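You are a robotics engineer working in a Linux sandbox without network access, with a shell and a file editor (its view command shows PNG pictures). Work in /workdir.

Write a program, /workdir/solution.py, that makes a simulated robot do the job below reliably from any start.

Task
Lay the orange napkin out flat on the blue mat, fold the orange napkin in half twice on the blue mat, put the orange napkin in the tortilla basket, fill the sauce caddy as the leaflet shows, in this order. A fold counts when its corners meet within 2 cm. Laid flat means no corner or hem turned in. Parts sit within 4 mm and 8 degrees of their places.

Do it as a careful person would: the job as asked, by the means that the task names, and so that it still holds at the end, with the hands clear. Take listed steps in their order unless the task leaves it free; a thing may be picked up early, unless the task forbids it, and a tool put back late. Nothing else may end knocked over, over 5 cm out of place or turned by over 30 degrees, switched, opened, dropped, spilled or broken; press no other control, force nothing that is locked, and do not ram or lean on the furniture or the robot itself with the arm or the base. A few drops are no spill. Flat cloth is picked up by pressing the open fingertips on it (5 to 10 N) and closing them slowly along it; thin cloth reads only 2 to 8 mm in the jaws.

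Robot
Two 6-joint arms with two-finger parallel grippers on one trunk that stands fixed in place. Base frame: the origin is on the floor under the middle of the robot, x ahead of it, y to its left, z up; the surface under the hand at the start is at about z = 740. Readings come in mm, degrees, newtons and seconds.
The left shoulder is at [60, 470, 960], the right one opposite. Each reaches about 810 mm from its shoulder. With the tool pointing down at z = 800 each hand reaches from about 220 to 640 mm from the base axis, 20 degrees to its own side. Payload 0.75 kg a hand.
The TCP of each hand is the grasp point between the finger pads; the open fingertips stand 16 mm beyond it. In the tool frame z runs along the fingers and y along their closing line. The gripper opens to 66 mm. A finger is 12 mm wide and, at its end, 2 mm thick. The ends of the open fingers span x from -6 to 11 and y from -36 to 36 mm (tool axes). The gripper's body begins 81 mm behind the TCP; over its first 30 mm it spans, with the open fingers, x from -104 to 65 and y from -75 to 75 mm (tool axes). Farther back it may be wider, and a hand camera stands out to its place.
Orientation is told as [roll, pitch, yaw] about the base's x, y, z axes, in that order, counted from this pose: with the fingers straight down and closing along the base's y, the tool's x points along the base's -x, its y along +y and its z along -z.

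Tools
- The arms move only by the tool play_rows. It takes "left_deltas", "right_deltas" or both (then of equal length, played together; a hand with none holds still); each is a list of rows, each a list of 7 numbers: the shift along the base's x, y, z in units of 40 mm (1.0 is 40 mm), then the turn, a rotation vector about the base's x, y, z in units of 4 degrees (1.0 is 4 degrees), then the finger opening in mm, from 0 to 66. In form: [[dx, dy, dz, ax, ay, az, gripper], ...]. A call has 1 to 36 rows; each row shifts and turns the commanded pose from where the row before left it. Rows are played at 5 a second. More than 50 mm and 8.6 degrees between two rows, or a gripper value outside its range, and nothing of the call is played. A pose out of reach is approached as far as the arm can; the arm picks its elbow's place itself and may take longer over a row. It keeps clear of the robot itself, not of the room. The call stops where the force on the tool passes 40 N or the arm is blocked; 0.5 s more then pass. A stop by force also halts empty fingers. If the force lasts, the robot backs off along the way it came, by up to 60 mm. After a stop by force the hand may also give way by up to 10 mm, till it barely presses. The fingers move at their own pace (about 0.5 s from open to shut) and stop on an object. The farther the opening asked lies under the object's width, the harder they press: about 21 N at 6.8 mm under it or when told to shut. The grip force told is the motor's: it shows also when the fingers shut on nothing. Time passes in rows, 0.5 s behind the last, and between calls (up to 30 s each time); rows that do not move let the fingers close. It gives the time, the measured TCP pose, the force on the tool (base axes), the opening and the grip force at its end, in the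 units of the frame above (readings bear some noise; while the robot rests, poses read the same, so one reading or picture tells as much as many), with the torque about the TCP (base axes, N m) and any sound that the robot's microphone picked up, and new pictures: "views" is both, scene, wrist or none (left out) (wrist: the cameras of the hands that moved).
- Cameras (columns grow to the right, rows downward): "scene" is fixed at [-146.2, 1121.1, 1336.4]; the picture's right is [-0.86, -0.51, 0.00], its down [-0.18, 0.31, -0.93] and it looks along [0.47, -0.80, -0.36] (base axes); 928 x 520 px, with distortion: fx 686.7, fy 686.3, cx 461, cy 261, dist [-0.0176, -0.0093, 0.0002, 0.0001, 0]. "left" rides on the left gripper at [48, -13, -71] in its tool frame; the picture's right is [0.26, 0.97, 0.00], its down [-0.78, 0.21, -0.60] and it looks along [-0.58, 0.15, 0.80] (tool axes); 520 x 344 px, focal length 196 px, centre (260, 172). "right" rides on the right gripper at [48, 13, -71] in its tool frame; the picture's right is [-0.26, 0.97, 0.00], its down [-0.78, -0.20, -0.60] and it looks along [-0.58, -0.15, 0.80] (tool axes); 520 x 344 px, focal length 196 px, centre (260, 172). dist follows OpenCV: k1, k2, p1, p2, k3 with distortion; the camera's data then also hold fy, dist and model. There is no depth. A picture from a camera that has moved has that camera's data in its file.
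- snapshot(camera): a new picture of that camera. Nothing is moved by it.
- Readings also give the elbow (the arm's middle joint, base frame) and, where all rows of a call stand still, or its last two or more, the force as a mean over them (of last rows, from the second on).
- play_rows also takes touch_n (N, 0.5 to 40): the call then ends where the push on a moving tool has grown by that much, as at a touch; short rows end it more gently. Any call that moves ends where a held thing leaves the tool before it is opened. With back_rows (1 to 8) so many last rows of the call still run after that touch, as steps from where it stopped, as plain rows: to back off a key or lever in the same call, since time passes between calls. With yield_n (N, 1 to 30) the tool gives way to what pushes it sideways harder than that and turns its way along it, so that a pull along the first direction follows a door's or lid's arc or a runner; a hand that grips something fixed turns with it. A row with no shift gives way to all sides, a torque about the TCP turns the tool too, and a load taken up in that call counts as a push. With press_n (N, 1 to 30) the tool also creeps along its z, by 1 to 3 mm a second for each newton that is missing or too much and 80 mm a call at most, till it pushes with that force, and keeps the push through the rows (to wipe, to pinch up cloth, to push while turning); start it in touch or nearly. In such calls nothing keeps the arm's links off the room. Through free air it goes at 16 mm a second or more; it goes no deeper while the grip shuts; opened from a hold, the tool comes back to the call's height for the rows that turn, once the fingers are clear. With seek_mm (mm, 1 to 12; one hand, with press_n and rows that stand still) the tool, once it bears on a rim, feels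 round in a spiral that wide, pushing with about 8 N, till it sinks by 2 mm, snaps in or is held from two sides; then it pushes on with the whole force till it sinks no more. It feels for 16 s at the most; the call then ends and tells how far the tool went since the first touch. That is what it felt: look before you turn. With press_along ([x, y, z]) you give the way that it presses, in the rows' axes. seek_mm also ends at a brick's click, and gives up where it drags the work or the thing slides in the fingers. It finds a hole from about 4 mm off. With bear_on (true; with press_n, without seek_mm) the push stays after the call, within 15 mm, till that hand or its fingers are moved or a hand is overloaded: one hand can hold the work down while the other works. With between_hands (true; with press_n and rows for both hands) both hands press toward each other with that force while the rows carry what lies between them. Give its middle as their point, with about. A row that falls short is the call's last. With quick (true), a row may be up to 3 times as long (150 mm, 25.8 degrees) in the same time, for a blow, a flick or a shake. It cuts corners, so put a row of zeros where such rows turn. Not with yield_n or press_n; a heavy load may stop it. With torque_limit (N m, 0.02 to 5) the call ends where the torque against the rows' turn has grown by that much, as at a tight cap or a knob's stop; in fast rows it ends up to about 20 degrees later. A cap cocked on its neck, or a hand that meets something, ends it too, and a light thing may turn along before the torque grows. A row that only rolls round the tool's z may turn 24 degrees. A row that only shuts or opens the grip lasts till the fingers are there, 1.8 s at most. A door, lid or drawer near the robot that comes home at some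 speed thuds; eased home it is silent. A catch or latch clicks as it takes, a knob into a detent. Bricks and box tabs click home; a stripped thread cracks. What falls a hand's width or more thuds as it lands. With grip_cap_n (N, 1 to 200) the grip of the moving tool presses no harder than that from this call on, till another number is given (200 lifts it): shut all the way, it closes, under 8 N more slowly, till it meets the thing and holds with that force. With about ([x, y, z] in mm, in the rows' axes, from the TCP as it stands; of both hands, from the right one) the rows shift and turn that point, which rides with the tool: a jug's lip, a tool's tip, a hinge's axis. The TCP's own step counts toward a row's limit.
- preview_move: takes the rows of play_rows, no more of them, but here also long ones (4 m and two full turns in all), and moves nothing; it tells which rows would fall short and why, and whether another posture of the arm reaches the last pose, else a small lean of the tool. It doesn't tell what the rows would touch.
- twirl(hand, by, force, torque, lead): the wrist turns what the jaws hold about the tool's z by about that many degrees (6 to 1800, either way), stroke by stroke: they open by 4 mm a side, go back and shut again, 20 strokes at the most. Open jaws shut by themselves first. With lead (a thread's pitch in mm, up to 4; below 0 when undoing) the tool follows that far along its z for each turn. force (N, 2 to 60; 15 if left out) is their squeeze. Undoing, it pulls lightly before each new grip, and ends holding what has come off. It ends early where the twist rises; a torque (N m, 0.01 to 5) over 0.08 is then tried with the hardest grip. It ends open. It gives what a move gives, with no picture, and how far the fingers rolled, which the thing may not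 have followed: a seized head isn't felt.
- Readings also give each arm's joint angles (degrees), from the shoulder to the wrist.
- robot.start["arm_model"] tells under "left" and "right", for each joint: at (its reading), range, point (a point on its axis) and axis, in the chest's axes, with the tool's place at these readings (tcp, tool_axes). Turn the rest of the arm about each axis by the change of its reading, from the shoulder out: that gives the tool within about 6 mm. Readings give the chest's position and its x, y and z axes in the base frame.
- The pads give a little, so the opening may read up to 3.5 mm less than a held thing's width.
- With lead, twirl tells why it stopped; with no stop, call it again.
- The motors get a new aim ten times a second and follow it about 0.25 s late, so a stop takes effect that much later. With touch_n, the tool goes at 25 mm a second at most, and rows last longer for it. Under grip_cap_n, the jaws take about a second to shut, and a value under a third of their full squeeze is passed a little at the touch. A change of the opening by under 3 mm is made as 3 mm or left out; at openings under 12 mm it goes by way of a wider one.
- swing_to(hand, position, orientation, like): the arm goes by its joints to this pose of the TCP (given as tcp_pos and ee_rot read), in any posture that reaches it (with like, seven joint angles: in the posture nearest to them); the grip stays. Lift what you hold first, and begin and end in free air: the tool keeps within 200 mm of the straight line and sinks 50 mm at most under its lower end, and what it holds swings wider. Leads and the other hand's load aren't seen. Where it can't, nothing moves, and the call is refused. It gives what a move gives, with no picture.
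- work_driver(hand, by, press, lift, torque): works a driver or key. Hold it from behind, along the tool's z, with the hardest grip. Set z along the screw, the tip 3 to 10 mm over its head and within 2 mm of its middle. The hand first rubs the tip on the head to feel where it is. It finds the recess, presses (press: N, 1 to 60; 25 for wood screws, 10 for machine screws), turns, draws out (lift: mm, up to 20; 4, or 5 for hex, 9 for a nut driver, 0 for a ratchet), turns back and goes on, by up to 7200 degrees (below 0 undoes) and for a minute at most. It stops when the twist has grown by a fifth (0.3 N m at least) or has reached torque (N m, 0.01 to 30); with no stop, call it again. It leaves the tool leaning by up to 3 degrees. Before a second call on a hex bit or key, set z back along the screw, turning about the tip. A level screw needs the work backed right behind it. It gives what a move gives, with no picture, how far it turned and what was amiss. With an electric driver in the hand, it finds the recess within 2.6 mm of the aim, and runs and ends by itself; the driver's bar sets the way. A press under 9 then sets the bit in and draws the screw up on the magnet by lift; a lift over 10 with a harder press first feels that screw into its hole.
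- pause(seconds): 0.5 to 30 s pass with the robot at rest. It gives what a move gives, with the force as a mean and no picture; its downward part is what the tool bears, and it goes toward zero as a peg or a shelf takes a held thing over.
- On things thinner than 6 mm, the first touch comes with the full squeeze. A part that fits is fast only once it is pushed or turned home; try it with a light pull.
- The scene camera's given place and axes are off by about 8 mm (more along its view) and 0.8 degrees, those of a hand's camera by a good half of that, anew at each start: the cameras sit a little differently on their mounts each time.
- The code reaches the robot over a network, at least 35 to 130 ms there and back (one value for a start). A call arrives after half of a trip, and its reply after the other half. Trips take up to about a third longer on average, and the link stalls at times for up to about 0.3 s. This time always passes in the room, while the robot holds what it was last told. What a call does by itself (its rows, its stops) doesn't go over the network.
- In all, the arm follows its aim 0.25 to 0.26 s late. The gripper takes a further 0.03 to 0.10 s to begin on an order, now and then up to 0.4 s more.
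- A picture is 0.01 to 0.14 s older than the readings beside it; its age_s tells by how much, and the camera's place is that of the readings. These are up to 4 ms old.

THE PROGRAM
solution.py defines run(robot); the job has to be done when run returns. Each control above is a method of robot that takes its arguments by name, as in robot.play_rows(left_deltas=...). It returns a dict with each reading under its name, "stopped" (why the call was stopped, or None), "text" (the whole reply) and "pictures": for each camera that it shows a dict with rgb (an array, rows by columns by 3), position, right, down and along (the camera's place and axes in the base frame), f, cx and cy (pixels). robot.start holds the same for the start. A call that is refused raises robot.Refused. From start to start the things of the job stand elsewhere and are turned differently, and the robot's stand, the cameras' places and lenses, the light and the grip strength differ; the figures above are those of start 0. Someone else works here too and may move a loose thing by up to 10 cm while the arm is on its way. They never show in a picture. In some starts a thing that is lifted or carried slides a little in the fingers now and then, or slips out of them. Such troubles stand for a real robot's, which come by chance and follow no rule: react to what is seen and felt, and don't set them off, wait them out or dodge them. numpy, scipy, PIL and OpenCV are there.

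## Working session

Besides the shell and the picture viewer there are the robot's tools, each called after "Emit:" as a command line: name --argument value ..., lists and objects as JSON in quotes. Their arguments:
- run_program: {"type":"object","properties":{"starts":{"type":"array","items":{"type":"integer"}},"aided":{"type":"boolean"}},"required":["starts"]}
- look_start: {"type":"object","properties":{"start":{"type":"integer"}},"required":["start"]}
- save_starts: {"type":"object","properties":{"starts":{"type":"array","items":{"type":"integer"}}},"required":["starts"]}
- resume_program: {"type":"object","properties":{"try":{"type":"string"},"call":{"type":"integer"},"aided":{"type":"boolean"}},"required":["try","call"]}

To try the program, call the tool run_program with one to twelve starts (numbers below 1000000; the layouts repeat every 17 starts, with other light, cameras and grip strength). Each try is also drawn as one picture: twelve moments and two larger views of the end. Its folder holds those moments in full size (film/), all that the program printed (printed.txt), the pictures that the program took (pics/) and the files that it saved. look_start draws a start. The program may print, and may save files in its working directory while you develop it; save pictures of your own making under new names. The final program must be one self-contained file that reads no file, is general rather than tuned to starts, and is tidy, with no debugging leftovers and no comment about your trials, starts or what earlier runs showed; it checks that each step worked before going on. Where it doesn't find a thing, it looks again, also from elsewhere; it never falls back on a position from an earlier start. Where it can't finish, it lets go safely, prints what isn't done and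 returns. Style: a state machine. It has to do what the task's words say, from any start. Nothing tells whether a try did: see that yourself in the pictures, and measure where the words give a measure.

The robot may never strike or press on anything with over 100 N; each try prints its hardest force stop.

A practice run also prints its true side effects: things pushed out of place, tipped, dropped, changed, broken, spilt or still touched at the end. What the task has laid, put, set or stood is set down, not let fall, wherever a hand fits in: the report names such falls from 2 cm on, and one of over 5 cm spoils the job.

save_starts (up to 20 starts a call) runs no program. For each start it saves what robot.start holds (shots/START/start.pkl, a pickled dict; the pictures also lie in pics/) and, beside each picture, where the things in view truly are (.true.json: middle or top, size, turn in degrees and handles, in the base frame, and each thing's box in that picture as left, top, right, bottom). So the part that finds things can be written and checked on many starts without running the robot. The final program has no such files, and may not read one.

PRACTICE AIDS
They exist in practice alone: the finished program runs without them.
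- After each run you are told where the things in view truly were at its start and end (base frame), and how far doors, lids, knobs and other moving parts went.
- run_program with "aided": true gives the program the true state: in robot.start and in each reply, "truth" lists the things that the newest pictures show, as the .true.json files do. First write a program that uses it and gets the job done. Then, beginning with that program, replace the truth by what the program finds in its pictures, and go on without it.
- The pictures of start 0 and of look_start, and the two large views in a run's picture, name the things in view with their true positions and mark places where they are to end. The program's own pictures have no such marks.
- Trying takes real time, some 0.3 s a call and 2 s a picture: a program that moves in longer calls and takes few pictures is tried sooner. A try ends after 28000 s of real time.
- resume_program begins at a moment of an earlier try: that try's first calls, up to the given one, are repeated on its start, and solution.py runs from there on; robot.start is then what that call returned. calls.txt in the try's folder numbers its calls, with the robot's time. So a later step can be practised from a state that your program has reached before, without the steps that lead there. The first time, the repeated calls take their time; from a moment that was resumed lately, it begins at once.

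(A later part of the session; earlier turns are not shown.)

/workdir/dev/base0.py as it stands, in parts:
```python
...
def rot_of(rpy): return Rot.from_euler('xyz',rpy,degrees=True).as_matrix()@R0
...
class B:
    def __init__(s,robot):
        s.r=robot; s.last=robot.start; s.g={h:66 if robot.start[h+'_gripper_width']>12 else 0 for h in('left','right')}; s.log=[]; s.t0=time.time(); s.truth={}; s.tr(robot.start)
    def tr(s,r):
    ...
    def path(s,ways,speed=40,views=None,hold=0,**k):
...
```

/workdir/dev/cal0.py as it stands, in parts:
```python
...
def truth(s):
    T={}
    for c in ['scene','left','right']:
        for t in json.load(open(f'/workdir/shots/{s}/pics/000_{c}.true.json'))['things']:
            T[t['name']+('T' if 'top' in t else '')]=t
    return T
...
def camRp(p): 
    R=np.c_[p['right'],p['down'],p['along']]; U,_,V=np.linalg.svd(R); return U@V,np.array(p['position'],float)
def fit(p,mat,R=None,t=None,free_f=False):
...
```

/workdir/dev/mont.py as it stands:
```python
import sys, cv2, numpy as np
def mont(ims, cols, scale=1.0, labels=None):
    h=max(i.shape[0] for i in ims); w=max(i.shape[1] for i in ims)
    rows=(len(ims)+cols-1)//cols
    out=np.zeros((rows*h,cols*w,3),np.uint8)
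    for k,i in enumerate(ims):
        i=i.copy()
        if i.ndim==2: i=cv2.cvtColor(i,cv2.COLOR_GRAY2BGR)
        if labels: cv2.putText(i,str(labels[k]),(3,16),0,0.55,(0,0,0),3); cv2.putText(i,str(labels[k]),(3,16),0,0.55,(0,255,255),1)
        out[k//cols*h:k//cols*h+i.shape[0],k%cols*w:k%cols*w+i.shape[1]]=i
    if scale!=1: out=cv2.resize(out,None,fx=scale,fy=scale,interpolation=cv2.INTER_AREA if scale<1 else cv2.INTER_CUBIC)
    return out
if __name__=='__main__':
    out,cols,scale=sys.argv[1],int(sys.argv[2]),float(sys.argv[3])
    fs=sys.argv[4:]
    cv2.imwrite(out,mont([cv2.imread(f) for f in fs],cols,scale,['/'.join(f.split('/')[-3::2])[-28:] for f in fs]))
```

```bash
cd /workdir; ls -l --time-style=full-iso runs/*/log.pkl runs/*/solution.py; cut -c1-230 runs/*start7/printed.txt
```

```text
-rw-r--r-- 1 agent agent 7774499 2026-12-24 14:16:16.589397932 +0000 runs/002_start0/log.pkl
-rw-r--r-- 1 agent agent    2553 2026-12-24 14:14:35.825198602 +0000 runs/002_start0/solution.py
-rw-r--r-- 1 agent agent 9738033 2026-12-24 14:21:27.748772079 +0000 runs/003_start1/log.pkl
-rw-r--r-- 1 agent agent    3711 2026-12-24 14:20:39.774853938 +0000 runs/003_start1/solution.py
-rw-r--r-- 1 agent agent 9737731 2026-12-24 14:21:32.001297412 +0000 runs/003_start13/log.pkl
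-rw-r--r-- 1 agent agent    3711 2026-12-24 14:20:42.916486850 +0000 runs/003_start13/solution.py
-rw-r--r-- 1 agent agent 9737123 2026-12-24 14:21:31.000772234 +0000 runs/003_start7/log.pkl
-rw-r--r-- 1 agent agent    3711 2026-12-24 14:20:41.347161601 +0000 runs/003_start7/solution.py
-rw-r--r-- 1 agent agent 9738479 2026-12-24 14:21:31.053986950 +0000 runs/003_start9/log.pkl
-rw-r--r-- 1 agent agent    3711 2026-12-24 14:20:40.938486752 +0000 runs/003_start9/solution.py
1 play_rows w4 t 1.8  ('l', [328.3, 148.4, 948.5], [-1.3, 10.9, -44.8], [4.0, -4.6, -0.9], 66.0) ('r', [329.3, -213.9, 951.2], [0.4, 10.3, 44.6], [-3.0, -3.3, -1.0], 66.0) ([[572, 371, 752], [631, 256, 742], [662, 281, 772], [686,
2 play_rows w1 t 2.7  ('l', [331.7, 152.3, 949.8], [0.0, 10.3, -45.1], [4.4, -5.0, -0.5], 66.0) ('r', [330.2, -210.7, 949.2], [0.0, 10.1, 45.2], [-3.4, -2.8, 0.4], 66.0) ([[572, 371, 752], [631, 256, 742], [662, 281, 772], [686, 3
3 play_rows w3 t 4.0  ('l', [423.6, 152.8, 934.4], [-0.1, -0.6, -44.9], [-3.5, 3.2, -0.9], 66.0) ('r', [425.2, -208.8, 927.7], [0.0, 0.1, 44.8], [-3.3, -3.1, -1.1], 66.0) ([[572, 371, 752], [631, 256, 742], [662, 281, 772], [686, 
4 play_rows w1 t 4.8  ('l', [430.4, 147.4, 930.2], [-0.1, -0.1, -45.0], [-4.0, 2.9, -1.0], 66.0) ('r', [430.8, -208.1, 929.9], [0.1, -0.2, 45.5], [-5.2, -2.6, -1.2], 66.0) ([[572, 371, 752], [631, 256, 742], [662, 281, 772], [686,
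5 play_rows w4 t 6.6  ('l', [305.6, 149.4, 896.0], [1.7, -0.3, -0.8], [3.0, -3.6, -1.5], 66.0) ('r', [304.9, -209.7, 900.3], [-1.3, -0.2, 0.1], [3.5, 2.7, -1.0], 66.0) ([[572, 371, 752], [631, 256, 742], [662, 281, 772], [686, 397
6 play_rows w2 t 7.5  ('l', [300.1, 150.4, 901.8], [0.0, -0.2, 0.3], [2.2, -3.9, -0.7], 66.0) ('r', [301.3, -210.8, 900.6], [-0.2, -0.5, -0.3], [3.4, 3.1, -0.2], 66.0) ([[572, 371, 752], [631, 256, 742], [662, 281, 772], [686, 397
7 play_rows w4 t 10.5  ('l', [376.3, 151.6, 904.4], [-2.5, -0.1, -89.3], [-3.6, 3.0, 0.3], 66.0) ('r', [373.5, -208.4, 900.4], [2.4, 0.2, 89.7], [-3.8, -3.2, -0.9], 66.0) ([[572, 371, 752], [631, 256, 742], [662, 281, 772], [686, 
8 play_rows w2 t 11.4  ('l', [385.6, 149.4, 903.8], [0.3, -0.5, -90.3], [0.7, -0.2, 0.7], 66.0) ('r', [382.3, -207.9, 899.8], [0.1, -0.1, 90.8], [0.3, 1.4, 0.1], 66.0) ([[572, 371, 752], [631, 256, 742], [662, 281, 772], [686, 397
9 play_rows w4 t 13.6  ('l', [511.7, 158.7, 873.4], [0.8, -8.8, -30.8], [-5.1, 4.0, 0.3], 66.0) ('r', [516.5, -222.0, 877.4], [-1.0, -9.2, 30.5], [-4.9, -2.6, 0.0], 66.0) ([[572, 371, 752], [631, 256, 742], [662, 281, 772], [686, 
10 play_rows w2 t 14.4  ('l', [520.5, 161.0, 878.0], [0.4, -9.8, -29.6], [-5.9, 3.2, -0.5], 66.0) ('r', [520.7, -219.5, 879.0], [-0.3, -9.7, 29.8], [-6.3, -3.3, -0.4], 66.0) ([[572, 371, 752], [631, 256, 742], [662, 281, 772], [68
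11 play_rows w4 t 15.9  ('l', [405.2, 59.5, 895.3], [-0.8, -19.3, -49.1], [3.4, -5.1, -0.5], 66.0) ('r', [405.7, -121.2, 894.8], [0.7, -19.8, 49.1], [4.2, 4.3, -1.0], 66.0) ([[572, 371, 752], [631, 256, 742], [662, 281, 772], [686
12 play_rows w1 t 16.8  ('l', [401.8, 61.8, 900.4], [0.1, -20.1, -50.1], [3.8, -3.2, -0.5], 66.0) ('r', [401.5, -120.5, 899.9], [-0.2, -20.2, 49.9], [3.5, 3.9, -1.0], 66.0) ([[572, 371, 752], [631, 256, 742], [662, 281, 772], [686
13 play_rows w4 t 18.2  ('l', [299.3, 150.1, 826.1], [0.2, -10.7, -50.4], [3.4, -2.8, -2.2], 66.0) ('r', [301.3, -209.6, 885.9], [-0.1, -10.8, 50.3], [3.7, 2.6, -0.9], 66.0) ([[572, 371, 752], [631, 256, 742], [662, 281, 772], [68
14 play_rows w1 t 19.1  ('l', [298.3, 150.8, 825.5], [0.0, -10.7, -50.1], [-1.9, 0.9, 1.9], 66.0) ('r', [298.6, -210.9, 884.3], [0.1, -10.4, 50.1], [1.0, 0.7, 1.4], 66.0) ([[572, 371, 752], [631, 256, 742], [662, 281, 772], [686, 
15 play_rows w4 t 20.7  ('l', [427.1, 147.7, 926.0], [-0.1, 0.1, -44.6], [-4.5, 3.7, 1.5], 66.0) ('r', [423.8, -208.7, 925.3], [0.4, 0.4, 44.8], [-3.9, -3.7, -0.7], 66.0) ([[572, 371, 752], [631, 256, 742], [662, 281, 772], [686, 
16 play_rows w1 t 21.5  ('l', [430.5, 149.0, 930.7], [-0.1, 0.5, -45.0], [-4.1, 4.1, -0.7], 66.0) ('r', [429.9, -208.6, 929.9], [0.0, 0.2, 45.3], [-4.5, -2.4, -0.6], 66.0) ([[572, 371, 752], [631, 256, 742], [662, 281, 772], [686,
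17 play_rows w4 t 23.2  ('l', [305.0, 99.6, 1046.5], [1.3, 14.8, -20.3], [-2.5, 3.3, -1.6], 66.0) ('r', [309.3, -161.6, 1044.8], [-1.9, 15.6, 19.8], [-0.3, 0.4, -1.7], 66.0) ([[572, 371, 752], [631, 256, 742], [662, 281, 772], [68
18 play_rows w2 t 24.1  ('l', [301.1, 96.9, 1047.0], [0.0, 15.1, -19.9], [4.9, -5.8, 1.9], 66.0) ('r', [301.3, -157.9, 1054.4], [0.3, 14.6, 19.7], [4.7, 3.8, 1.8], 66.0) ([[572, 371, 752], [631, 256, 742], [662, 281, 772], [686, 3
```

```bash
cd /workdir; cat > dev/cal1.py <<'E'
import sys; sys.path.insert(0,'/workdir/dev')
from cal0 import *
from base0 import rot_of
np.set_printoptions(precision=1,suppress=True,linewidth=200)
out={}
for s in (1,7,9,13):
    log=pickle.load(open(f'/workdir/runs/003_start{s}/log.pkl','rb')); T=truth(s)
    for h in ('left','right'):
        for n,k,r in log:
            if h not in r.get('pictures',{}): continue
            p=r['pictures'][h]
            x,e,n,sd,cov=fit(p,T['blue matT']['top'])
            R,t=camRp(p); tcp=np.array(r[h+'_tcp_pos']); Rt=rot_of(r[h+'_ee_rot'])
            dt=t+x[3:6]+Rot.from_rotvec(x[:3],degrees=True).apply(tcp-t)-tcp
            out.setdefault((s,h),[]).append((r[h+'_joint angles'],tcp,Rt,t,x,cov))
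            if s in (1,9): print(s,h[0],np.array(r[h+'_joint angles'])[[0,1,3,4,5,6]].astype(int),'rot',x[:3],'tool',Rt.T@x[:3],'tcp',dt,'e %.2f'%e,'sd %.1f %.1f'%(sd[:3].max(),sd[3:6].max()))
pickle.dump(out,open('/workdir/tmp/cal1.pkl','wb'))
E
python3 dev/cal1.py
```

```text
1 l [49 21 82  2 86  4] rot [-0.3 -3.2  1. ] tool [-1.8 -2.5 -1.3] tcp [-0.9 -3.6  3.2] e 0.07 sd 0.4 2.3
1 l [40 27 75  0 76 -4] rot [-0.1 -2.4  1. ] tool [-1.7 -1.7 -1. ] tcp [ 0.  -2.9  7.2] e 0.07 sd 2.2 11.1
1 l [ 53  16 100  -1  64  53] rot [-0.7 -2.7  0.5] tool [ 0.7 -2.7 -0.6] tcp [-2.9 -5.1  4.8] e 0.09 sd 2.1 13.6
1 l [ 44  23  87   1  70 -45] rot [-0.5 -3.   0.8] tool [-3.  -0.5 -0.8] tcp [ 0.  -3.9  4. ] e 0.09 sd 0.1 0.6
1 l [34 38 68 -2 64  5] rot [ 0.2 -0.5  0.8] tool [-0.5 -0.4 -0.8] tcp [10.4 -3.7  1.2] e 0.06 sd 4.7 27.6
1 l [49 27 84  0 47  0] rot [-1.  -2.3  0.6] tool [-1.2 -2.3 -0.2] tcp [-4.6 -4.   6.4] e 0.07 sd 0.2 1.4
1 l [ 53  16 116  -1  36   4] rot [-1.4 -2.3  0. ] tool [-0.8 -2.5  0.1] tcp [-3.5 -6.   4.8] e 0.09 sd 0.1 0.9
1 l [41 28 74  0 77 -4] rot [-0.1 -2.7  1. ] tool [-1.8 -2.  -1. ] tcp [-0.7 -3.2  5.7] e 0.06 sd 1.8 8.9
1 l [ 53  27  55   7 110  34] rot [-0.2 -3.2  1.6] tool [-0.5 -3.  -1.9] tcp [-2.6 -4.1  2.7] e 0.07 sd 0.2 1.4
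1 r [43 12 95  0 82 -1] rot [ 0.1  0.4 -4.8] tool [-1.1  0.1  4.7] tcp [1.1 4.6 4.1] e 0.06 sd 0.8 5.2
1 r [35 21 86  0 73 -9] rot [ 0.6  0.4 -4.9] tool [-0.9 -0.2  4.9] tcp [-1.4  4.2  4.4] e 0.05 sd 2.5 12.0
1 r [ 47   7 111  -1  61  48] rot [ 0.4 -1.  -4.8] tool [-0.3 -0.9  4.9] tcp [-0.7 -0.4 -3.9] e 0.06 sd 2.1 13.2
1 r [ 38  16  99   1  66 -52] rot [ 0.7  1.2 -5.1] tool [-1.2 -0.9  5. ] tcp [-2.4  3.5  4.8] e 0.06 sd 0.1 0.6
1 r [29 31 79 -1 60  0] rot [ 1.2  0.2 -5. ] tool [-0.3 -0.3  5.1] tcp [ 3.9  3.5 -0.6] e 0.06 sd 2.9 14.5
1 r [44 20 97  3 42 -7] rot [ 1.4  2.  -4.8] tool [-0.6  0.2  5.4] tcp [1.5 1.4 4.9] e 0.05 sd 0.1 1.3
1 r [ 47   2 122   0  44  -3] rot [ 1.   1.3 -5.2] tool [-0.7  0.1  5.4] tcp [1.2 2.8 4.7] e 0.07 sd 0.3 2.0
1 r [35 21 86  0 72 -9] rot [ 0.8  0.4 -4.9] tool [-0.9 -0.3  4.9] tcp [-1.9  4.1  5.2] e 0.05 sd 2.6 12.3
1 r [ 48  17  71   5 105  28] rot [-0.6  0.3 -4.1] tool [-0.6  0.6  4. ] tcp [4.2 3.4 3.5] e 0.07 sd 0.2 1.6
9 l [49 21 82  1 87  4] rot [-2.3  2.9  1.6] tool [ 3.9  0.4 -0.9] tcp [-6.9 -1.1  9.7] e 0.05 sd 0.6 3.6
9 l [41 27 75  0 77 -4] rot [-2.7  2.6  1.6] tool [ 3.8 -0.1 -1.6] tcp [-8.  -0.1  9.2] e 0.04 sd 0.6 4.6
9 l [ 53  15 101  -1  64  53] rot [-1.8  1.7  2.1] tool [ 1.8  1.7 -2.1] tcp [-6.1 -0.4  3.5] e 0.06 sd 1.8 11.3
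9 l [ 44  23  87   1  70 -45] rot [-2.5  3.   2.2] tool [ 3.  -2.5 -2.1] tcp [-7.9  3.6 10. ] e 0.06 sd 0.1 0.6
9 l [34 38 68 -2 64  5] rot [-2.6  1.4  1.8] tool [ 2.6 -0.1 -2.3] tcp [ 0.5 -1.1 -3.2] e 0.05 sd 3.1 15.6
9 l [49 27 85  0 47  0] rot [-2.1  2.8  2.1] tool [ 2.6  0.2 -3.1] tcp [-5.5  4.5  8.4] e 0.05 sd 0.1 1.1
9 l [ 53  16 116   0  36   4] rot [-1.6  2.4  3.1] tool [ 2.3  0.3 -3.6] tcp [-4.7  3.1  8.2] e 0.07 sd 0.2 1.4
9 l [41 29 73  0 77 -4] rot [-2.7  2.3  1.5] tool [ 3.6 -0.3 -1.5] tcp [-8.5 -0.4  9.4] e 0.05 sd 0.6 4.4
9 l [ 53  27  54   7 111  34] rot [-2.1  3.   0.2] tool [3.  2.1 0.6] tcp [-2.5 -1.2 10.6] e 0.04 sd 0.2 1.6
9 r [43 12 95  0 82 -1] rot [2.4 3.6 3.5] tool [-3.6  1.  -4.2] tcp [-2.6 -3.7 -0.9] e 0.05 sd 0.3 1.7
9 r [35 21 87  0 72 -9] rot [2.1 2.8 3.5] tool [-3.4  0.5 -3.6] tcp [-1.6 -4.1 -0.9] e 0.05 sd 0.4 3.2
9 r [ 47   7 112   0  61  47] rot [1.1 2.8 2.8] tool [-1.1  2.8 -2.9] tcp [-3.8 -5.7 -5.5] e 0.05 sd 1.9 11.7
9 r [ 38  17  98   1  66 -51] rot [2.3 2.4 3. ] tool [-2.4 -2.2 -3. ] tcp [-0.9 -3.6 -0.6] e 0.06 sd 0.1 0.6
9 r [29 31 80  0 59 -1] rot [1.1 0.9 2.9] tool [-1.8  0.2 -2.7] tcp [-1.1 -4.6 -4.1] e 0.06 sd 3.0 16.3
9 r [44 20 97  3 43 -7] rot [-0.   1.3  2.4] tool [-1.7  0.9 -1.9] tcp [ 3.5 -7.2 -1.7] e 0.07 sd 0.1 1.4
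9 r [ 47   2 122   0  44  -3] rot [0.2 1.9 2.2] tool [-2.   1.  -1.9] tcp [ 0.9 -5.9 -2.5] e 0.06 sd 0.2 1.3
9 r [ 35  21  86   0  72 -10] rot [2.2 2.6 3.5] tool [-3.4  0.4 -3.6] tcp [-1.1 -3.6 -0.8] e 0.05 sd 0.4 3.3
9 r [ 48  16  72   6 105  29] rot [2.8 4.4 4.9] tool [-2.7  3.  -5.9] tcp [-0.5 -3.6  1. ] e 0.05 sd 0.3 2.1
```

```bash
cd /workdir; cat > dev/cal2.py <<'E'
import sys; sys.path.insert(0,'/workdir/dev')
from cal0 import *
np.set_printoptions(precision=1,suppress=True,linewidth=200)
out=pickle.load(open('/workdir/tmp/cal1.pkl','rb'))
def fk(m,q):
    ax=np.array(m['axis'],float); pt=np.array(m['point'],float)+[0,0,960]; R=np.eye(3); t=np.zeros(3); A=[];P=[]
    for i in range(7):
        if i==2: continue
        a=R@ax[i]; p=R@pt[i]+t; A.append(a);P.append(p)
        Q=Rot.from_rotvec(a*(q[i]-m['at'][i]),degrees=True).as_matrix(); R=Q@R; t=Q@(t-p)+p
    return np.array(A),np.array(P)
for (s,h),L in out.items():
    m=pickle.load(open(f'/workdir/shots/{s}/start.pkl','rb'))['arm_model'][h]
    for mode in (0,1,2):
        Js=[];ys=[];Ws=[]
        for q,tcp,Rt,t,x,cov in L:
            A,P=fk(m,q)
            J=np.zeros((6,6+6+3+6))
            J[:3,:6]=A.T; J[3:,:6]=np.cross(A,t-P).T*np.pi/180
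            J[:3,6:9]=Rt; J[3:,9:12]=Rt
            J[3:,12:15]=np.eye(3)
            J[:3,15:18]=np.eye(3); J[3:,15:18]=np.cross(np.eye(3),t-tcp).T*np.pi/180
            J[:3,18:21]=Rt; J[3:,18:21]=np.cross(Rt.T,t-tcp).T*np.pi/180
            C=cov[:6,:6]*.3**2+np.diag([.1]*3+[.5]*3)**2
            Js.append(J);ys.append(x[:6]);Ws.append(np.linalg.cholesky(np.linalg.inv(C)).T)
        pr=np.array([2.]*6+[.4]*3+[3]*3+[[1e-3,5,5][mode]]*3+[[1e-3,1e-3,2][mode]]*6)
        M=np.vstack([W@J for W,J in zip(Ws,Js)]+[np.diag(1/pr)]); y=np.concatenate([W@y for W,y in zip(Ws,ys)]+[0*pr])
        z=np.linalg.lstsq(M,y,rcond=None)[0]
        E=np.array([y-J@z for J,y,l in zip(Js,ys,L) if np.sqrt(l[5][0,0]+l[5][1,1])<.5])
        print(s,h[0],mode,'chi %.0f'%((M@z-y)**2).sum(),z[:6],z[6:9],z[9:12],z[12:15],z[15:] if mode==2 else '','rms',np.sqrt((E**2).mean(0)))
E
python3 dev/cal2.py
```

```text
1 l 0 chi 89 [ 1.1 -0.9  0.7 -1.7 -2.1  2.3] [-0.2 -0.1 -0.1] [ 2.8 -0.5 -1.1] [-0. -0. -0.]  rms [0.1 0.1 0.1 0.4 1.2 0.3]
1 l 1 chi 22 [ 0.6 -0.4 -0.1 -1.8 -1.7  1.8] [-0.1 -0.1 -0.1] [ 1.4  0.9 -3.8] [-7.3 -1.5 -3.4]  rms [0.1 0.  0.1 0.2 0.2 0.1]
1 l 2 chi 20 [ 0.6 -0.5 -0.1 -1.9 -1.6  0.9] [-0.  -0.  -0.1] [ 1.3  1.  -3.9] [-7.4 -2.  -3.6] [-0.2  0.1  0.  -0.1 -0.1 -1. ] rms [0.  0.  0.1 0.2 0.1 0.1]
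1 r 0 chi 51 [-0.6  0.2 -0.4  1.1  0.9  3.9] [ 0.  -0.5  0.1] [-4.4  2.4 -3.5] [0. 0. 0.]  rms [0.  0.  0.1 0.4 0.4 0.4]
1 r 1 chi 42 [-0.6 -0.4  0.5  1.1  0.7  3.9] [ 0.1 -0.5  0.1] [-3.7  2.5 -2.7] [3.  2.6 0.5]  rms [0.  0.  0.1 0.3 0.1 0.5]
1 r 2 chi 38 [-0.6 -0.4  0.5  1.3  0.7  2. ] [-0.  -0.1  0. ] [-4.1  2.4 -2.8] [3.2 2.6 1. ] [-0.1 -0.1  0.2  0.1 -0.4  2. ] rms [0.  0.  0.1 0.3 0.1 0.5]
7 l 0 chi 55 [ 1.4  0.6 -0.8 -4.3  0.6  3.7] [-0.2  0.5 -0.2] [-3.7  3.   3.5] [-0. -0. -0.]  rms [0.1 0.1 0.1 0.6 0.4 0.7]
7 l 1 chi 41 [ 1.  -0.3  0.1 -4.4  0.6  3.3] [-0.1  0.5 -0.2] [-3.4  3.7  3.5] [-0.4 -6.2 -2.6]  rms [0.1 0.1 0.1 0.5 0.2 0.5]
7 l 2 chi 33 [ 1.  -0.2  0.1 -4.1  0.5  1.7] [-0.1  0.  -0.1] [-2.7  3.7  3.8] [ 0.1 -5.  -2.7] [ 0.4 -0.2 -0.1  0.1  0.4 -1.6] rms [0.  0.1 0.1 0.4 0.2 0.4]
7 r 0 chi 133 [-0.6  0.9 -1.4  0.1  3.4 -2.6] [-0.3  0.1 -0.1] [ 0.9 -0.7 -0.9] [ 0. -0. -0.]  rms [0.1 0.1 0.1 0.5 1.3 1.1]
7 r 1 chi 27 [-0.  -0.2  0.2  0.3  3.  -2.1] [-0.2  0.1 -0.1] [2.7 0.8 0.1] [10.1  0.5  0.3]  rms [0.1 0.1 0.  0.4 0.2 0.6]
7 r 2 chi 24 [-0.  -0.3  0.2  0.1  3.  -1.1] [-0.   0.1 -0. ] [2.7 1.  0.1] [ 9.7  1.  -0.1] [ 0.1  0.2 -0.1 -0.1  0.  -1. ] rms [0.1 0.1 0.  0.4 0.2 0.6]
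9 l 0 chi 62 [-1.4 -0.8  0.6  3.5  0.8 -0.6] [ 0.3 -0.4  0.1] [ 0.4 -4.5 -5.4] [ 0.  0. -0.]  rms [0.1 0.1 0.1 0.7 0.4 0.3]
9 l 1 chi 47 [-1.  -0.5  0.3  3.6  0.8 -0.2] [ 0.3 -0.4  0.1] [ 0.6 -5.3 -5.4] [2.6 3.9 0.9]  rms [0.1 0.  0.1 0.6 0.3 0.2]
9 l 2 chi 41 [-1.  -0.5  0.3  3.3  0.9 -0.1] [ 0.1 -0.1  0.1] [ 0.2 -5.5 -5.7] [2.2 2.8 0.7] [-0.4  0.3  0.1  0.  -0.3  0.1] rms [0.  0.  0.1 0.5 0.2 0.3]
9 r 0 chi 70 [-1.9 -0.3  0.4  3.9  0.8 -6.4] [ 0.5  0.2 -0.2] [-1.5 -0.9  1.4] [ 0. -0. -0.]  rms [0.1 0.1 0.1 0.5 0.7 0.3]
9 r 1 chi 33 [-1.5 -0.7  1.1  4.   0.6 -6. ] [ 0.6  0.2 -0.2] [-0.5  0.2  2. ] [ 5.6 -0.7  0.5]  rms [0.1 0.1 0.1 0.4 0.3 0.1]
9 r 2 chi 26 [-1.5 -0.7  1.1  4.   0.7 -3.1] [ 0.   0.  -0.1] [-0.3 -0.4  2.1] [ 5.8 -0.3  0.8] [ 0.1 -0.1  0.1  0.6  0.2 -3. ] rms [0.1 0.1 0.1 0.4 0.3 0.1]
13 l 0 chi 286 [-1.9 -0.4  0.2  4.   2.   2.3] [ 0.7 -0.3 -0.1] [ 1.  -2.3 -9.5] [0. 0. 0.]  rms [0.2 0.2 0.2 1.5 0.8 1. ]
13 l 1 chi 238 [-1.2 -0.  -0.1  4.1  1.9  3. ] [ 0.6 -0.2 -0.1] [ 1.5 -3.9 -9.1] [5.1 6.2 2. ]  rms [0.1 0.1 0.2 1.6 0.8 1. ]
13 l 2 chi 220 [-1.5 -0.3  0.2  3.8  2.2  1.7] [ 0.1 -0.1 -0. ] [ 1.3 -4.3 -8.7] [4.2 1.9 2. ] [-0.7  0.  -0.6  0.4  0.  -1.8] rms [0.1 0.1 0.2 1.5 0.9 1.2]
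13 r 0 chi 186600 [ 2.6 -3.7  2.5 -7.1 -2.  -0.4] [-3.1 -0.8  0.2] [-3.8  3.1 34.1] [ 0.  0. -0.]  rms [ 3.2  8.8 16.7 14.3 14.4 22.5]
13 r 1 chi 172920 [ -8.8 -29.7  27.2  -9.1   1.3 -10.5] [-4.7 -2.6 -0.1] [ 10.4 -16.7  10.9] [ 28.5 171.9 -93.5]  rms [ 3.1  8.5 16.5 14.4 12.7 13.4]
13 r 2 chi 164822 [ -5.8 -26.1  22.4 -22.2  14.2  -8.1] [ 0.2  0.  -0.1] [  1.2 -12.6   3.6] [ 31.3 197.9 -90.5] [ 21.7   1.3 -12.9  -0.2   0.   -7.5] rms [ 2.9  8.2 15.9 10.2 15.4 12.6]
```

```bash
cd /workdir; python3 - <<'E'
import cv2, sys, pickle, numpy as np
sys.path.insert(0,'dev')
from mont import mont
log=pickle.load(open('runs/003_start9/log.pkl','rb'))
ims=[]
for k,h in ((12,'left'),(12,'right')):
    i=log[k][2]['pictures'][h]['rgb'][...,::-1]
    i=(255*(i/255.)**0.55).astype(np.uint8)
    i=cv2.resize(i,None,fx=1.9,fy=1.9,interpolation=cv2.INTER_CUBIC)
    for x in range(0,520,40): cv2.putText(i,str(x),(int(x*1.9),10),0,.35,(0,0,255)); cv2.line(i,(int(x*1.9),0),(int(x*1.9),20),(0,0,255))
    for x in range(0,344,40): cv2.putText(i,str(x),(0,int(x*1.9)),0,.35,(0,0,255)); cv2.line(i,(0,int(x*1.9)),(20,int(x*1.9)),(0,0,255))
    ims.append(i)
cv2.imwrite('tmp/a.png',mont(ims,2))
E
```

```text
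(no output)
```

View /workdir/tmp/a.png

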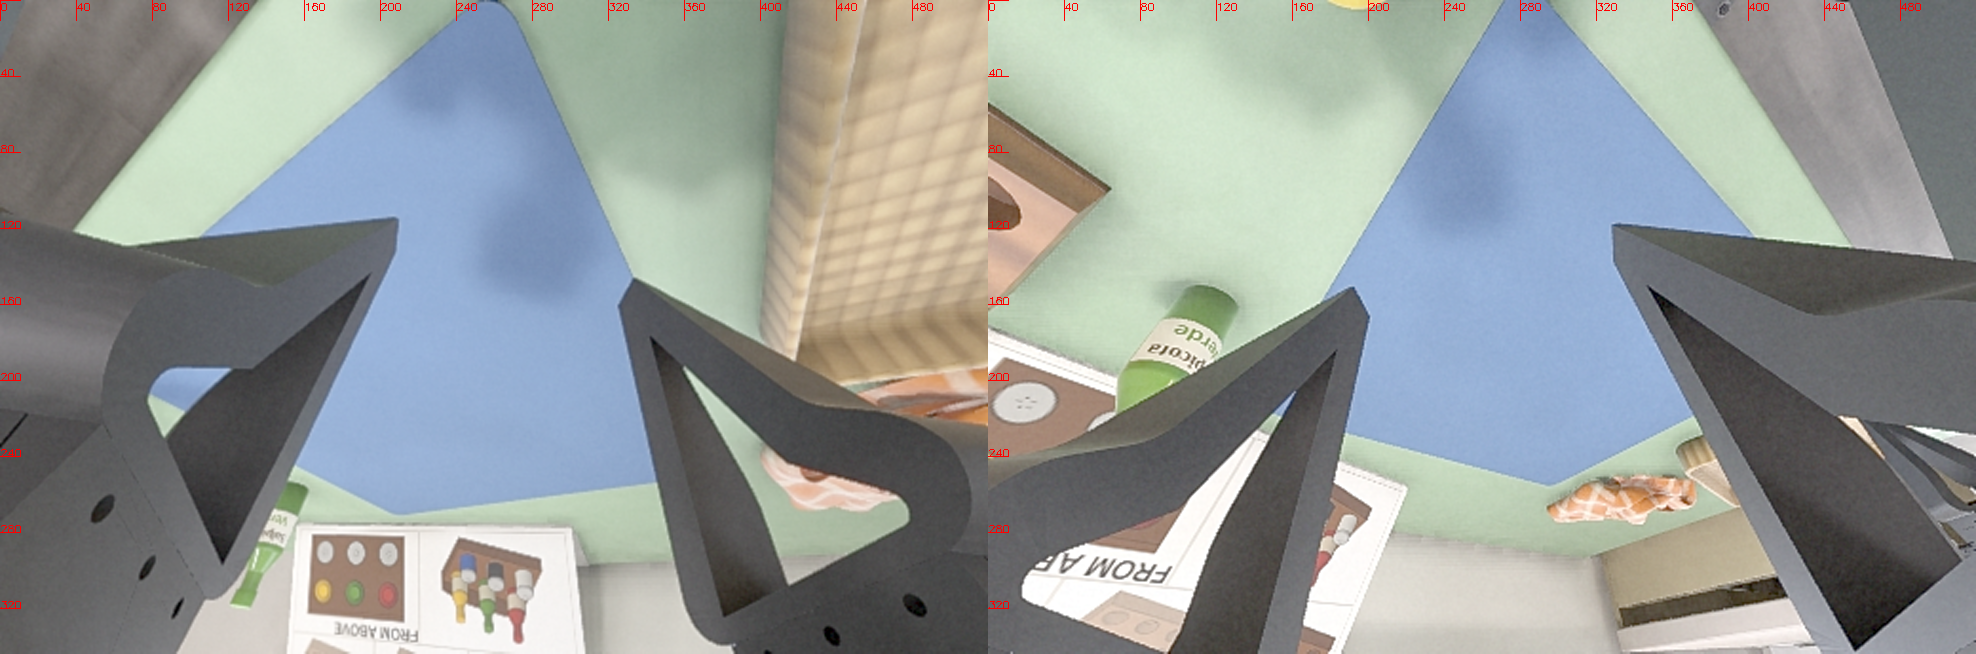

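```bash
cd /workdir; cat > dev/fing.py <<'E'
import sys; sys.path.insert(0,'/workdir/dev')
from cal0 import *
from base0 import rot_of
np.set_printoptions(precision=2,suppress=True,linewidth=200)
D=[]
for s in range(20):
    d=pickle.load(open(f'/workdir/shots/{s}/start.pkl','rb'))
    for h in ('left','right'):
        p=d['pictures'][h]; R,t=camRp(p); Rt=rot_of(d[h+'_ee_rot']); tcp=np.array(d[h+'_tcp_pos'])
        D.append(dict(s=s,h=h,rgb=p['rgb'],R=Rt.T@R,t=Rt.T@(t-tcp),w=d[h+'_gripper_width']))
for h in('left','right'): print(np.mean([d['t'] for d in D if d['h']==h],0),np.std([d['t'] for d in D if d['h']==h],0),np.mean([d['R'] for d in D if d['h']==h],0).T.round(4).tolist())
d=D[18]
def back(px,y):
    t=d['t']+[.6,-5.3,-5.4]; v=d['R']@[(px[0]-260)/196.1,(px[1]-172)/196.1,1]; return t+v*(y-t[1])/v[1]
near=np.array([back(p,y) for p,y in (((140,275),-33),((207,133),-33),((209,114),-35),((100,126),-45))])
far=np.array([back(p,y) for p,y in (((352,275),33),((326,160),33),((333,146),35),((410,195),45))])
print(near,far)
def proj(d,m,P):
    if d['h']=='right': P=P*[1,-1,1]
    c=(P-d['t']-m[3:])@(Rot.from_rotvec(m[:3],degrees=True).as_matrix()@d['R']); return c[:,:2]/c[:,2:]*196.1+[259.5,171.5]
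def edges(d,m,M,rng):
    g=np.log(cv2.GaussianBlur(d['rgb'].astype(np.float32),(0,0),.7).mean(2)+20); gl=d['rgb'].astype(np.float32).mean(2); out=[]
    for f in range(2):
        q=proj(d,m,M[f]); 
        for e in range(3):
            a,b=q[e],q[e+1]; n=np.array([b[1]-a[1],a[0]-b[0]]); n/=np.linalg.norm(n)
            if n@(a-q.mean(0))<0: n=-n
            u=np.linspace(.25,.75,5) if e==1 else np.linspace(.05,.95,20)
            P=a+u[:,None]*(b-a); ts=np.arange(-rng,rng+.1,.25)
            S=P[:,None]+ts[None,:,None]*n; v=map_coordinates(cv2.GaussianBlur(gl,(0,0),.7),[S[...,1],S[...,0]],order=3)
            gr=v[:,6:]-v[:,:-6]; k=gr.argmax(1); ok=gr.max(1)>12
            out.append((f,e,(P+ts[3:-3][k][:,None]*n)[ok]))
    return out
def res(d,m,M,E):
    r=[]
    for f,e,P in E:
        a,b=proj(d,m,M[f][e:e+2]); n=np.array([b[1]-a[1],a[0]-b[0]]); r.append((P-a)@n/np.linalg.norm(n))
    return np.concatenate(r)
M=np.array([near,far]); pr=np.array([.4]*3+[3.5]*3)
def coarse(d,M):
    g=cv2.GaussianBlur(d['rgb'].astype(np.float32).mean(2),(0,0),1); rs=np.random.RandomState(0); best=(-1,None)
    m0=np.zeros(6)
    for sc,N in((1.3,600),(.4,200),(.12,100)):
        for i in range(N):
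            m=m0+np.r_[0,0,0,rs.randn(3)*3.5*sc]; sc_=0
            for f in range(2):
                q=proj(d,m,M[f])
                for e in range(3):
                    a,b=q[e],q[e+1]; n=np.array([b[1]-a[1],a[0]-b[0]]); n/=np.linalg.norm(n)
                    if n@(a-q.mean(0))<0: n=-n
                    P=a+np.linspace(.1,.9,3 if e==1 else 8)[:,None]*(b-a)
                    o=map_coordinates(g,(P+4*n).T[::-1],order=1); ii=map_coordinates(g,(P-3*n).T[::-1],order=1)
                    sc_+=np.clip((o-ii)/(o+ii+1),-.1,.2).sum()
            if sc_>best[0]: best=(sc_,m)
        m0=best[1]
    return m0
ms=[coarse(d,M) for d in D]
for it,rng in enumerate((8,5,3,3)):
    Es=[edges(d,m,M,rng) for d,m in zip(D,ms)]
    from scipy.sparse import lil_matrix
    def F(x):
        Mx=x[:24].reshape(2,4,3); r=[]
        for i,d in enumerate(D): m=x[24+6*i:30+6*i]; r+= [res(d,m,Mx,Es[i])/.5, m/pr*.7]
        r.append(np.r_[(np.abs(Mx[:,:2,1])-33).ravel()*3,(Mx-M0).ravel()/8]); return np.concatenate(r)
    M0=M.copy(); x=np.r_[M.ravel(),np.concatenate(ms)]; n=len(F(x)); S=lil_matrix((n,len(x)),dtype=int); S[:,:24]=1; a=0
    for i,d in enumerate(D): k=sum(len(e[2]) for e in Es[i])+6; S[a:a+k,24+6*i:30+6*i]=1; a+=k
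    x=least_squares(F,x,jac_sparsity=S,loss='soft_l1',f_scale=1.5,x_scale='jac',max_nfev=40).x
    M=x[:24].reshape(2,4,3); ms=list(x[24:].reshape(-1,6)); print(np.median(abs(F(x)))*.5)
print(M); print(np.mean(ms,0),np.std(ms,0))
for d,m,E in zip(D,ms,Es):
    if d['s'] in (0,1,7,9,13,17,18): print(d['s'],d['h'],m,np.median(abs(res(d,m,M,E))))
E
time python3 dev/fing.py
```

```text
[ 47.77 -12.7  -71.02] [0.73 0.61 0.18] [[0.2559, 0.9667, 0.0004], [-0.7754, 0.2056, -0.597], [-0.5772, 0.1525, 0.8022]]
[ 47.84  12.7  -70.55] [0.56 0.5  0.19] [[-0.2559, 0.9667, 0.0001], [-0.7756, -0.2053, -0.5968], [-0.5769, -0.1528, 0.8024]]
[[ -4.59 -33.   -53.99]
 [ -2.45 -33.    17.48]
 [  2.93 -35.    29.39]
 [ 23.76 -45.   -38.97]] [[-13.66  33.   -41.69]
 [ -0.59  33.    15.04]
 [  6.57  35.    19.4 ]
 [ 15.44  45.   -26.24]]
0.14331972139967902
0.1130765776178968
0.07390639071478988
0.0640555237529799
[[[ -7.73 -33.05 -48.12]
  [ -1.15 -32.98  18.2 ]
  [ 10.45 -32.57  16.14]
  [ 22.65 -52.32 -38.4 ]]

 [[  0.26  33.04  11.18]
  [  1.18  32.79  13.43]
  [ 10.51  33.57  14.87]
  [ 19.07  46.93 -23.27]]]
[ 0.33 -0.    0.19  0.03 -0.13  0.03] [0.81 0.34 0.72 3.09 3.03 4.46]
0 left [0.2  0.27 0.02 3.91 1.66 1.42] 0.023858917476344364
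0 right [-0.73  0.2  -0.75  8.36 -2.6  -8.71] 0.1206508183833381
1 left [-0.22  0.02  0.1   2.23  3.3  -4.06] 0.02761041656598436
1 right [-0.62 -0.74 -0.51 -2.03  1.51 -4.72] 0.056248782464856976
7 left [ 4.09  0.53  2.95 -0.62 14.09  2.38] 0.45291756671064337
7 right [-0.64  0.38 -0.53  4.77 -0.91 -2.06] 0.04945329939816847
9 left [ 1.32 -0.33  0.79  3.86 -2.32 -7.6 ] 0.11657229941186478
9 right [ 0.44  0.47 -0.28  1.45 -0.49  1.  ] 0.12362870700463158
13 left [ 1.38 -0.11 -0.6   1.65 -3.52  2.24] 0.24368373213757086
13 right [ 1.21  0.24  0.61 -4.42 -0.53  5.37] 0.04694322910526084
17 left [-0.25 -0.25 -0.07 -5.01  0.59  8.61] 0.0515984453843037
17 right [ 0.36  0.37  0.2  -0.28 -1.38  4.96] 0.1718503436456362
18 left [ 0.51  0.02  0.6   2.99 -1.1  -5.2 ] 0.03947018515235586
18 right [-0.23 -0.13  0.06  1.87 -1.75  0.87] 0.05560698746278231
real	0m33.286s
user	0m33.173s
sys	0m0.224s
```

```bash
cd /workdir; python3 - <<'E'
s=open('dev/fing.py').read()
s=s.replace("M=np.array([near,far]); pr","near=np.array([[-7.7,-33,-48],[-1.2,-33,16],[10.5,-33,16],[22.6,-52,-38]]); far=near*[1,-1,1]; far[3]=[19,47,-23.3]\nM=np.array([near,far]); pr")
s=s.replace("r.append(np.r_[(np.abs(Mx[:,:2,1])-33).ravel()*3,(Mx-M0).ravel()/8])","r.append(np.r_[(np.abs(Mx[:,:3,1])-33).ravel()*10,(Mx-M0)[:,[0,3],2].ravel()*10,(Mx[0,:3]-Mx[1,:3])[:,[0,2]].ravel()*3,(Mx-M0).ravel()/8])")
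s=s.replace("(8,5,3,3)","(8,8,5,3,3)")
s+='''
from mont import mont
ims=[]
for d,m in list(zip(D,ms))[:20]:
    i=np.ascontiguousarray(d['rgb'][...,::-1])
    for f in range(2): cv2.polylines(i,[(proj(d,m,M[f])*16).astype(np.int32)],False,(0,0,255),1,cv2.LINE_AA,4)
    ims.append(i[80:,70:450])
cv2.imwrite('/workdir/tmp/a.png',mont(ims,5))
'''
open('dev/fing.py','w').write(s)
E
python3 dev/fing.py | tail -30
```

```text
 [ 15.44  45.   -26.24]]
0.1378953064062513
0.11415332270260939
0.06787002683641118
0.04946904314979235
0.03485708069186483
[[[-12.73 -35.32 -47.99]
  [  0.5  -32.84  14.83]
  [ 10.86 -32.95  14.88]
  [ 23.1  -50.81 -38.  ]]

 [[-12.95  33.08 -47.98]
  [  0.44  32.95  14.67]
  [ 10.66  32.95  14.8 ]
  [ 19.87  43.59 -23.3 ]]]
[ 0.12 -0.01  0.12  0.14 -0.42 -0.31] [0.38 0.4  0.47 3.12 2.01 5.09]
0 left [ 0.16  0.38 -0.23  3.71  0.77  1.09] 0.017075694654724922
0 right [-0.39  0.61 -0.32  7.55 -0.98 -8.76] 0.23741664316768515
1 left [-0.15  0.15  0.    2.1   2.76 -4.26] 0.04177490974583449
1 right [-0.56 -0.78 -0.3  -2.02  2.36 -4.56] 0.02183521553125578
7 left [-0.37  0.38 -0.25 -0.81  3.35  2.61] 0.03898046603822514
7 right [-0.5   0.51 -0.24  4.53  0.17 -2.28] 0.01781240919484217
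9 left [ 0.95 -0.13  0.37  3.38 -3.88 -7.36] 0.21930405361364227
9 right [ 0.4   0.61 -0.16  1.3   0.14  0.76] 0.04345116634619281
13 left [  0.97   0.3    0.49   5.94  -1.5  -10.72] 0.039497373818927276
13 right [ 0.6  -0.01  0.49 -3.88 -0.89  4.87] 0.027360878823436935
17 left [ 0.26 -0.63 -0.03 -4.39  0.72  8.08] 0.05793323718554909
17 right [-0.05  0.17  0.18  0.08 -1.4   4.42] 0.06375093483059696
18 left [ 0.3   0.13  0.28  2.77 -2.29 -5.23] 0.02029888857743864
18 right [-0.28 -0.12  0.24  1.88 -1.09  0.6 ] 0.02359575752167659
```

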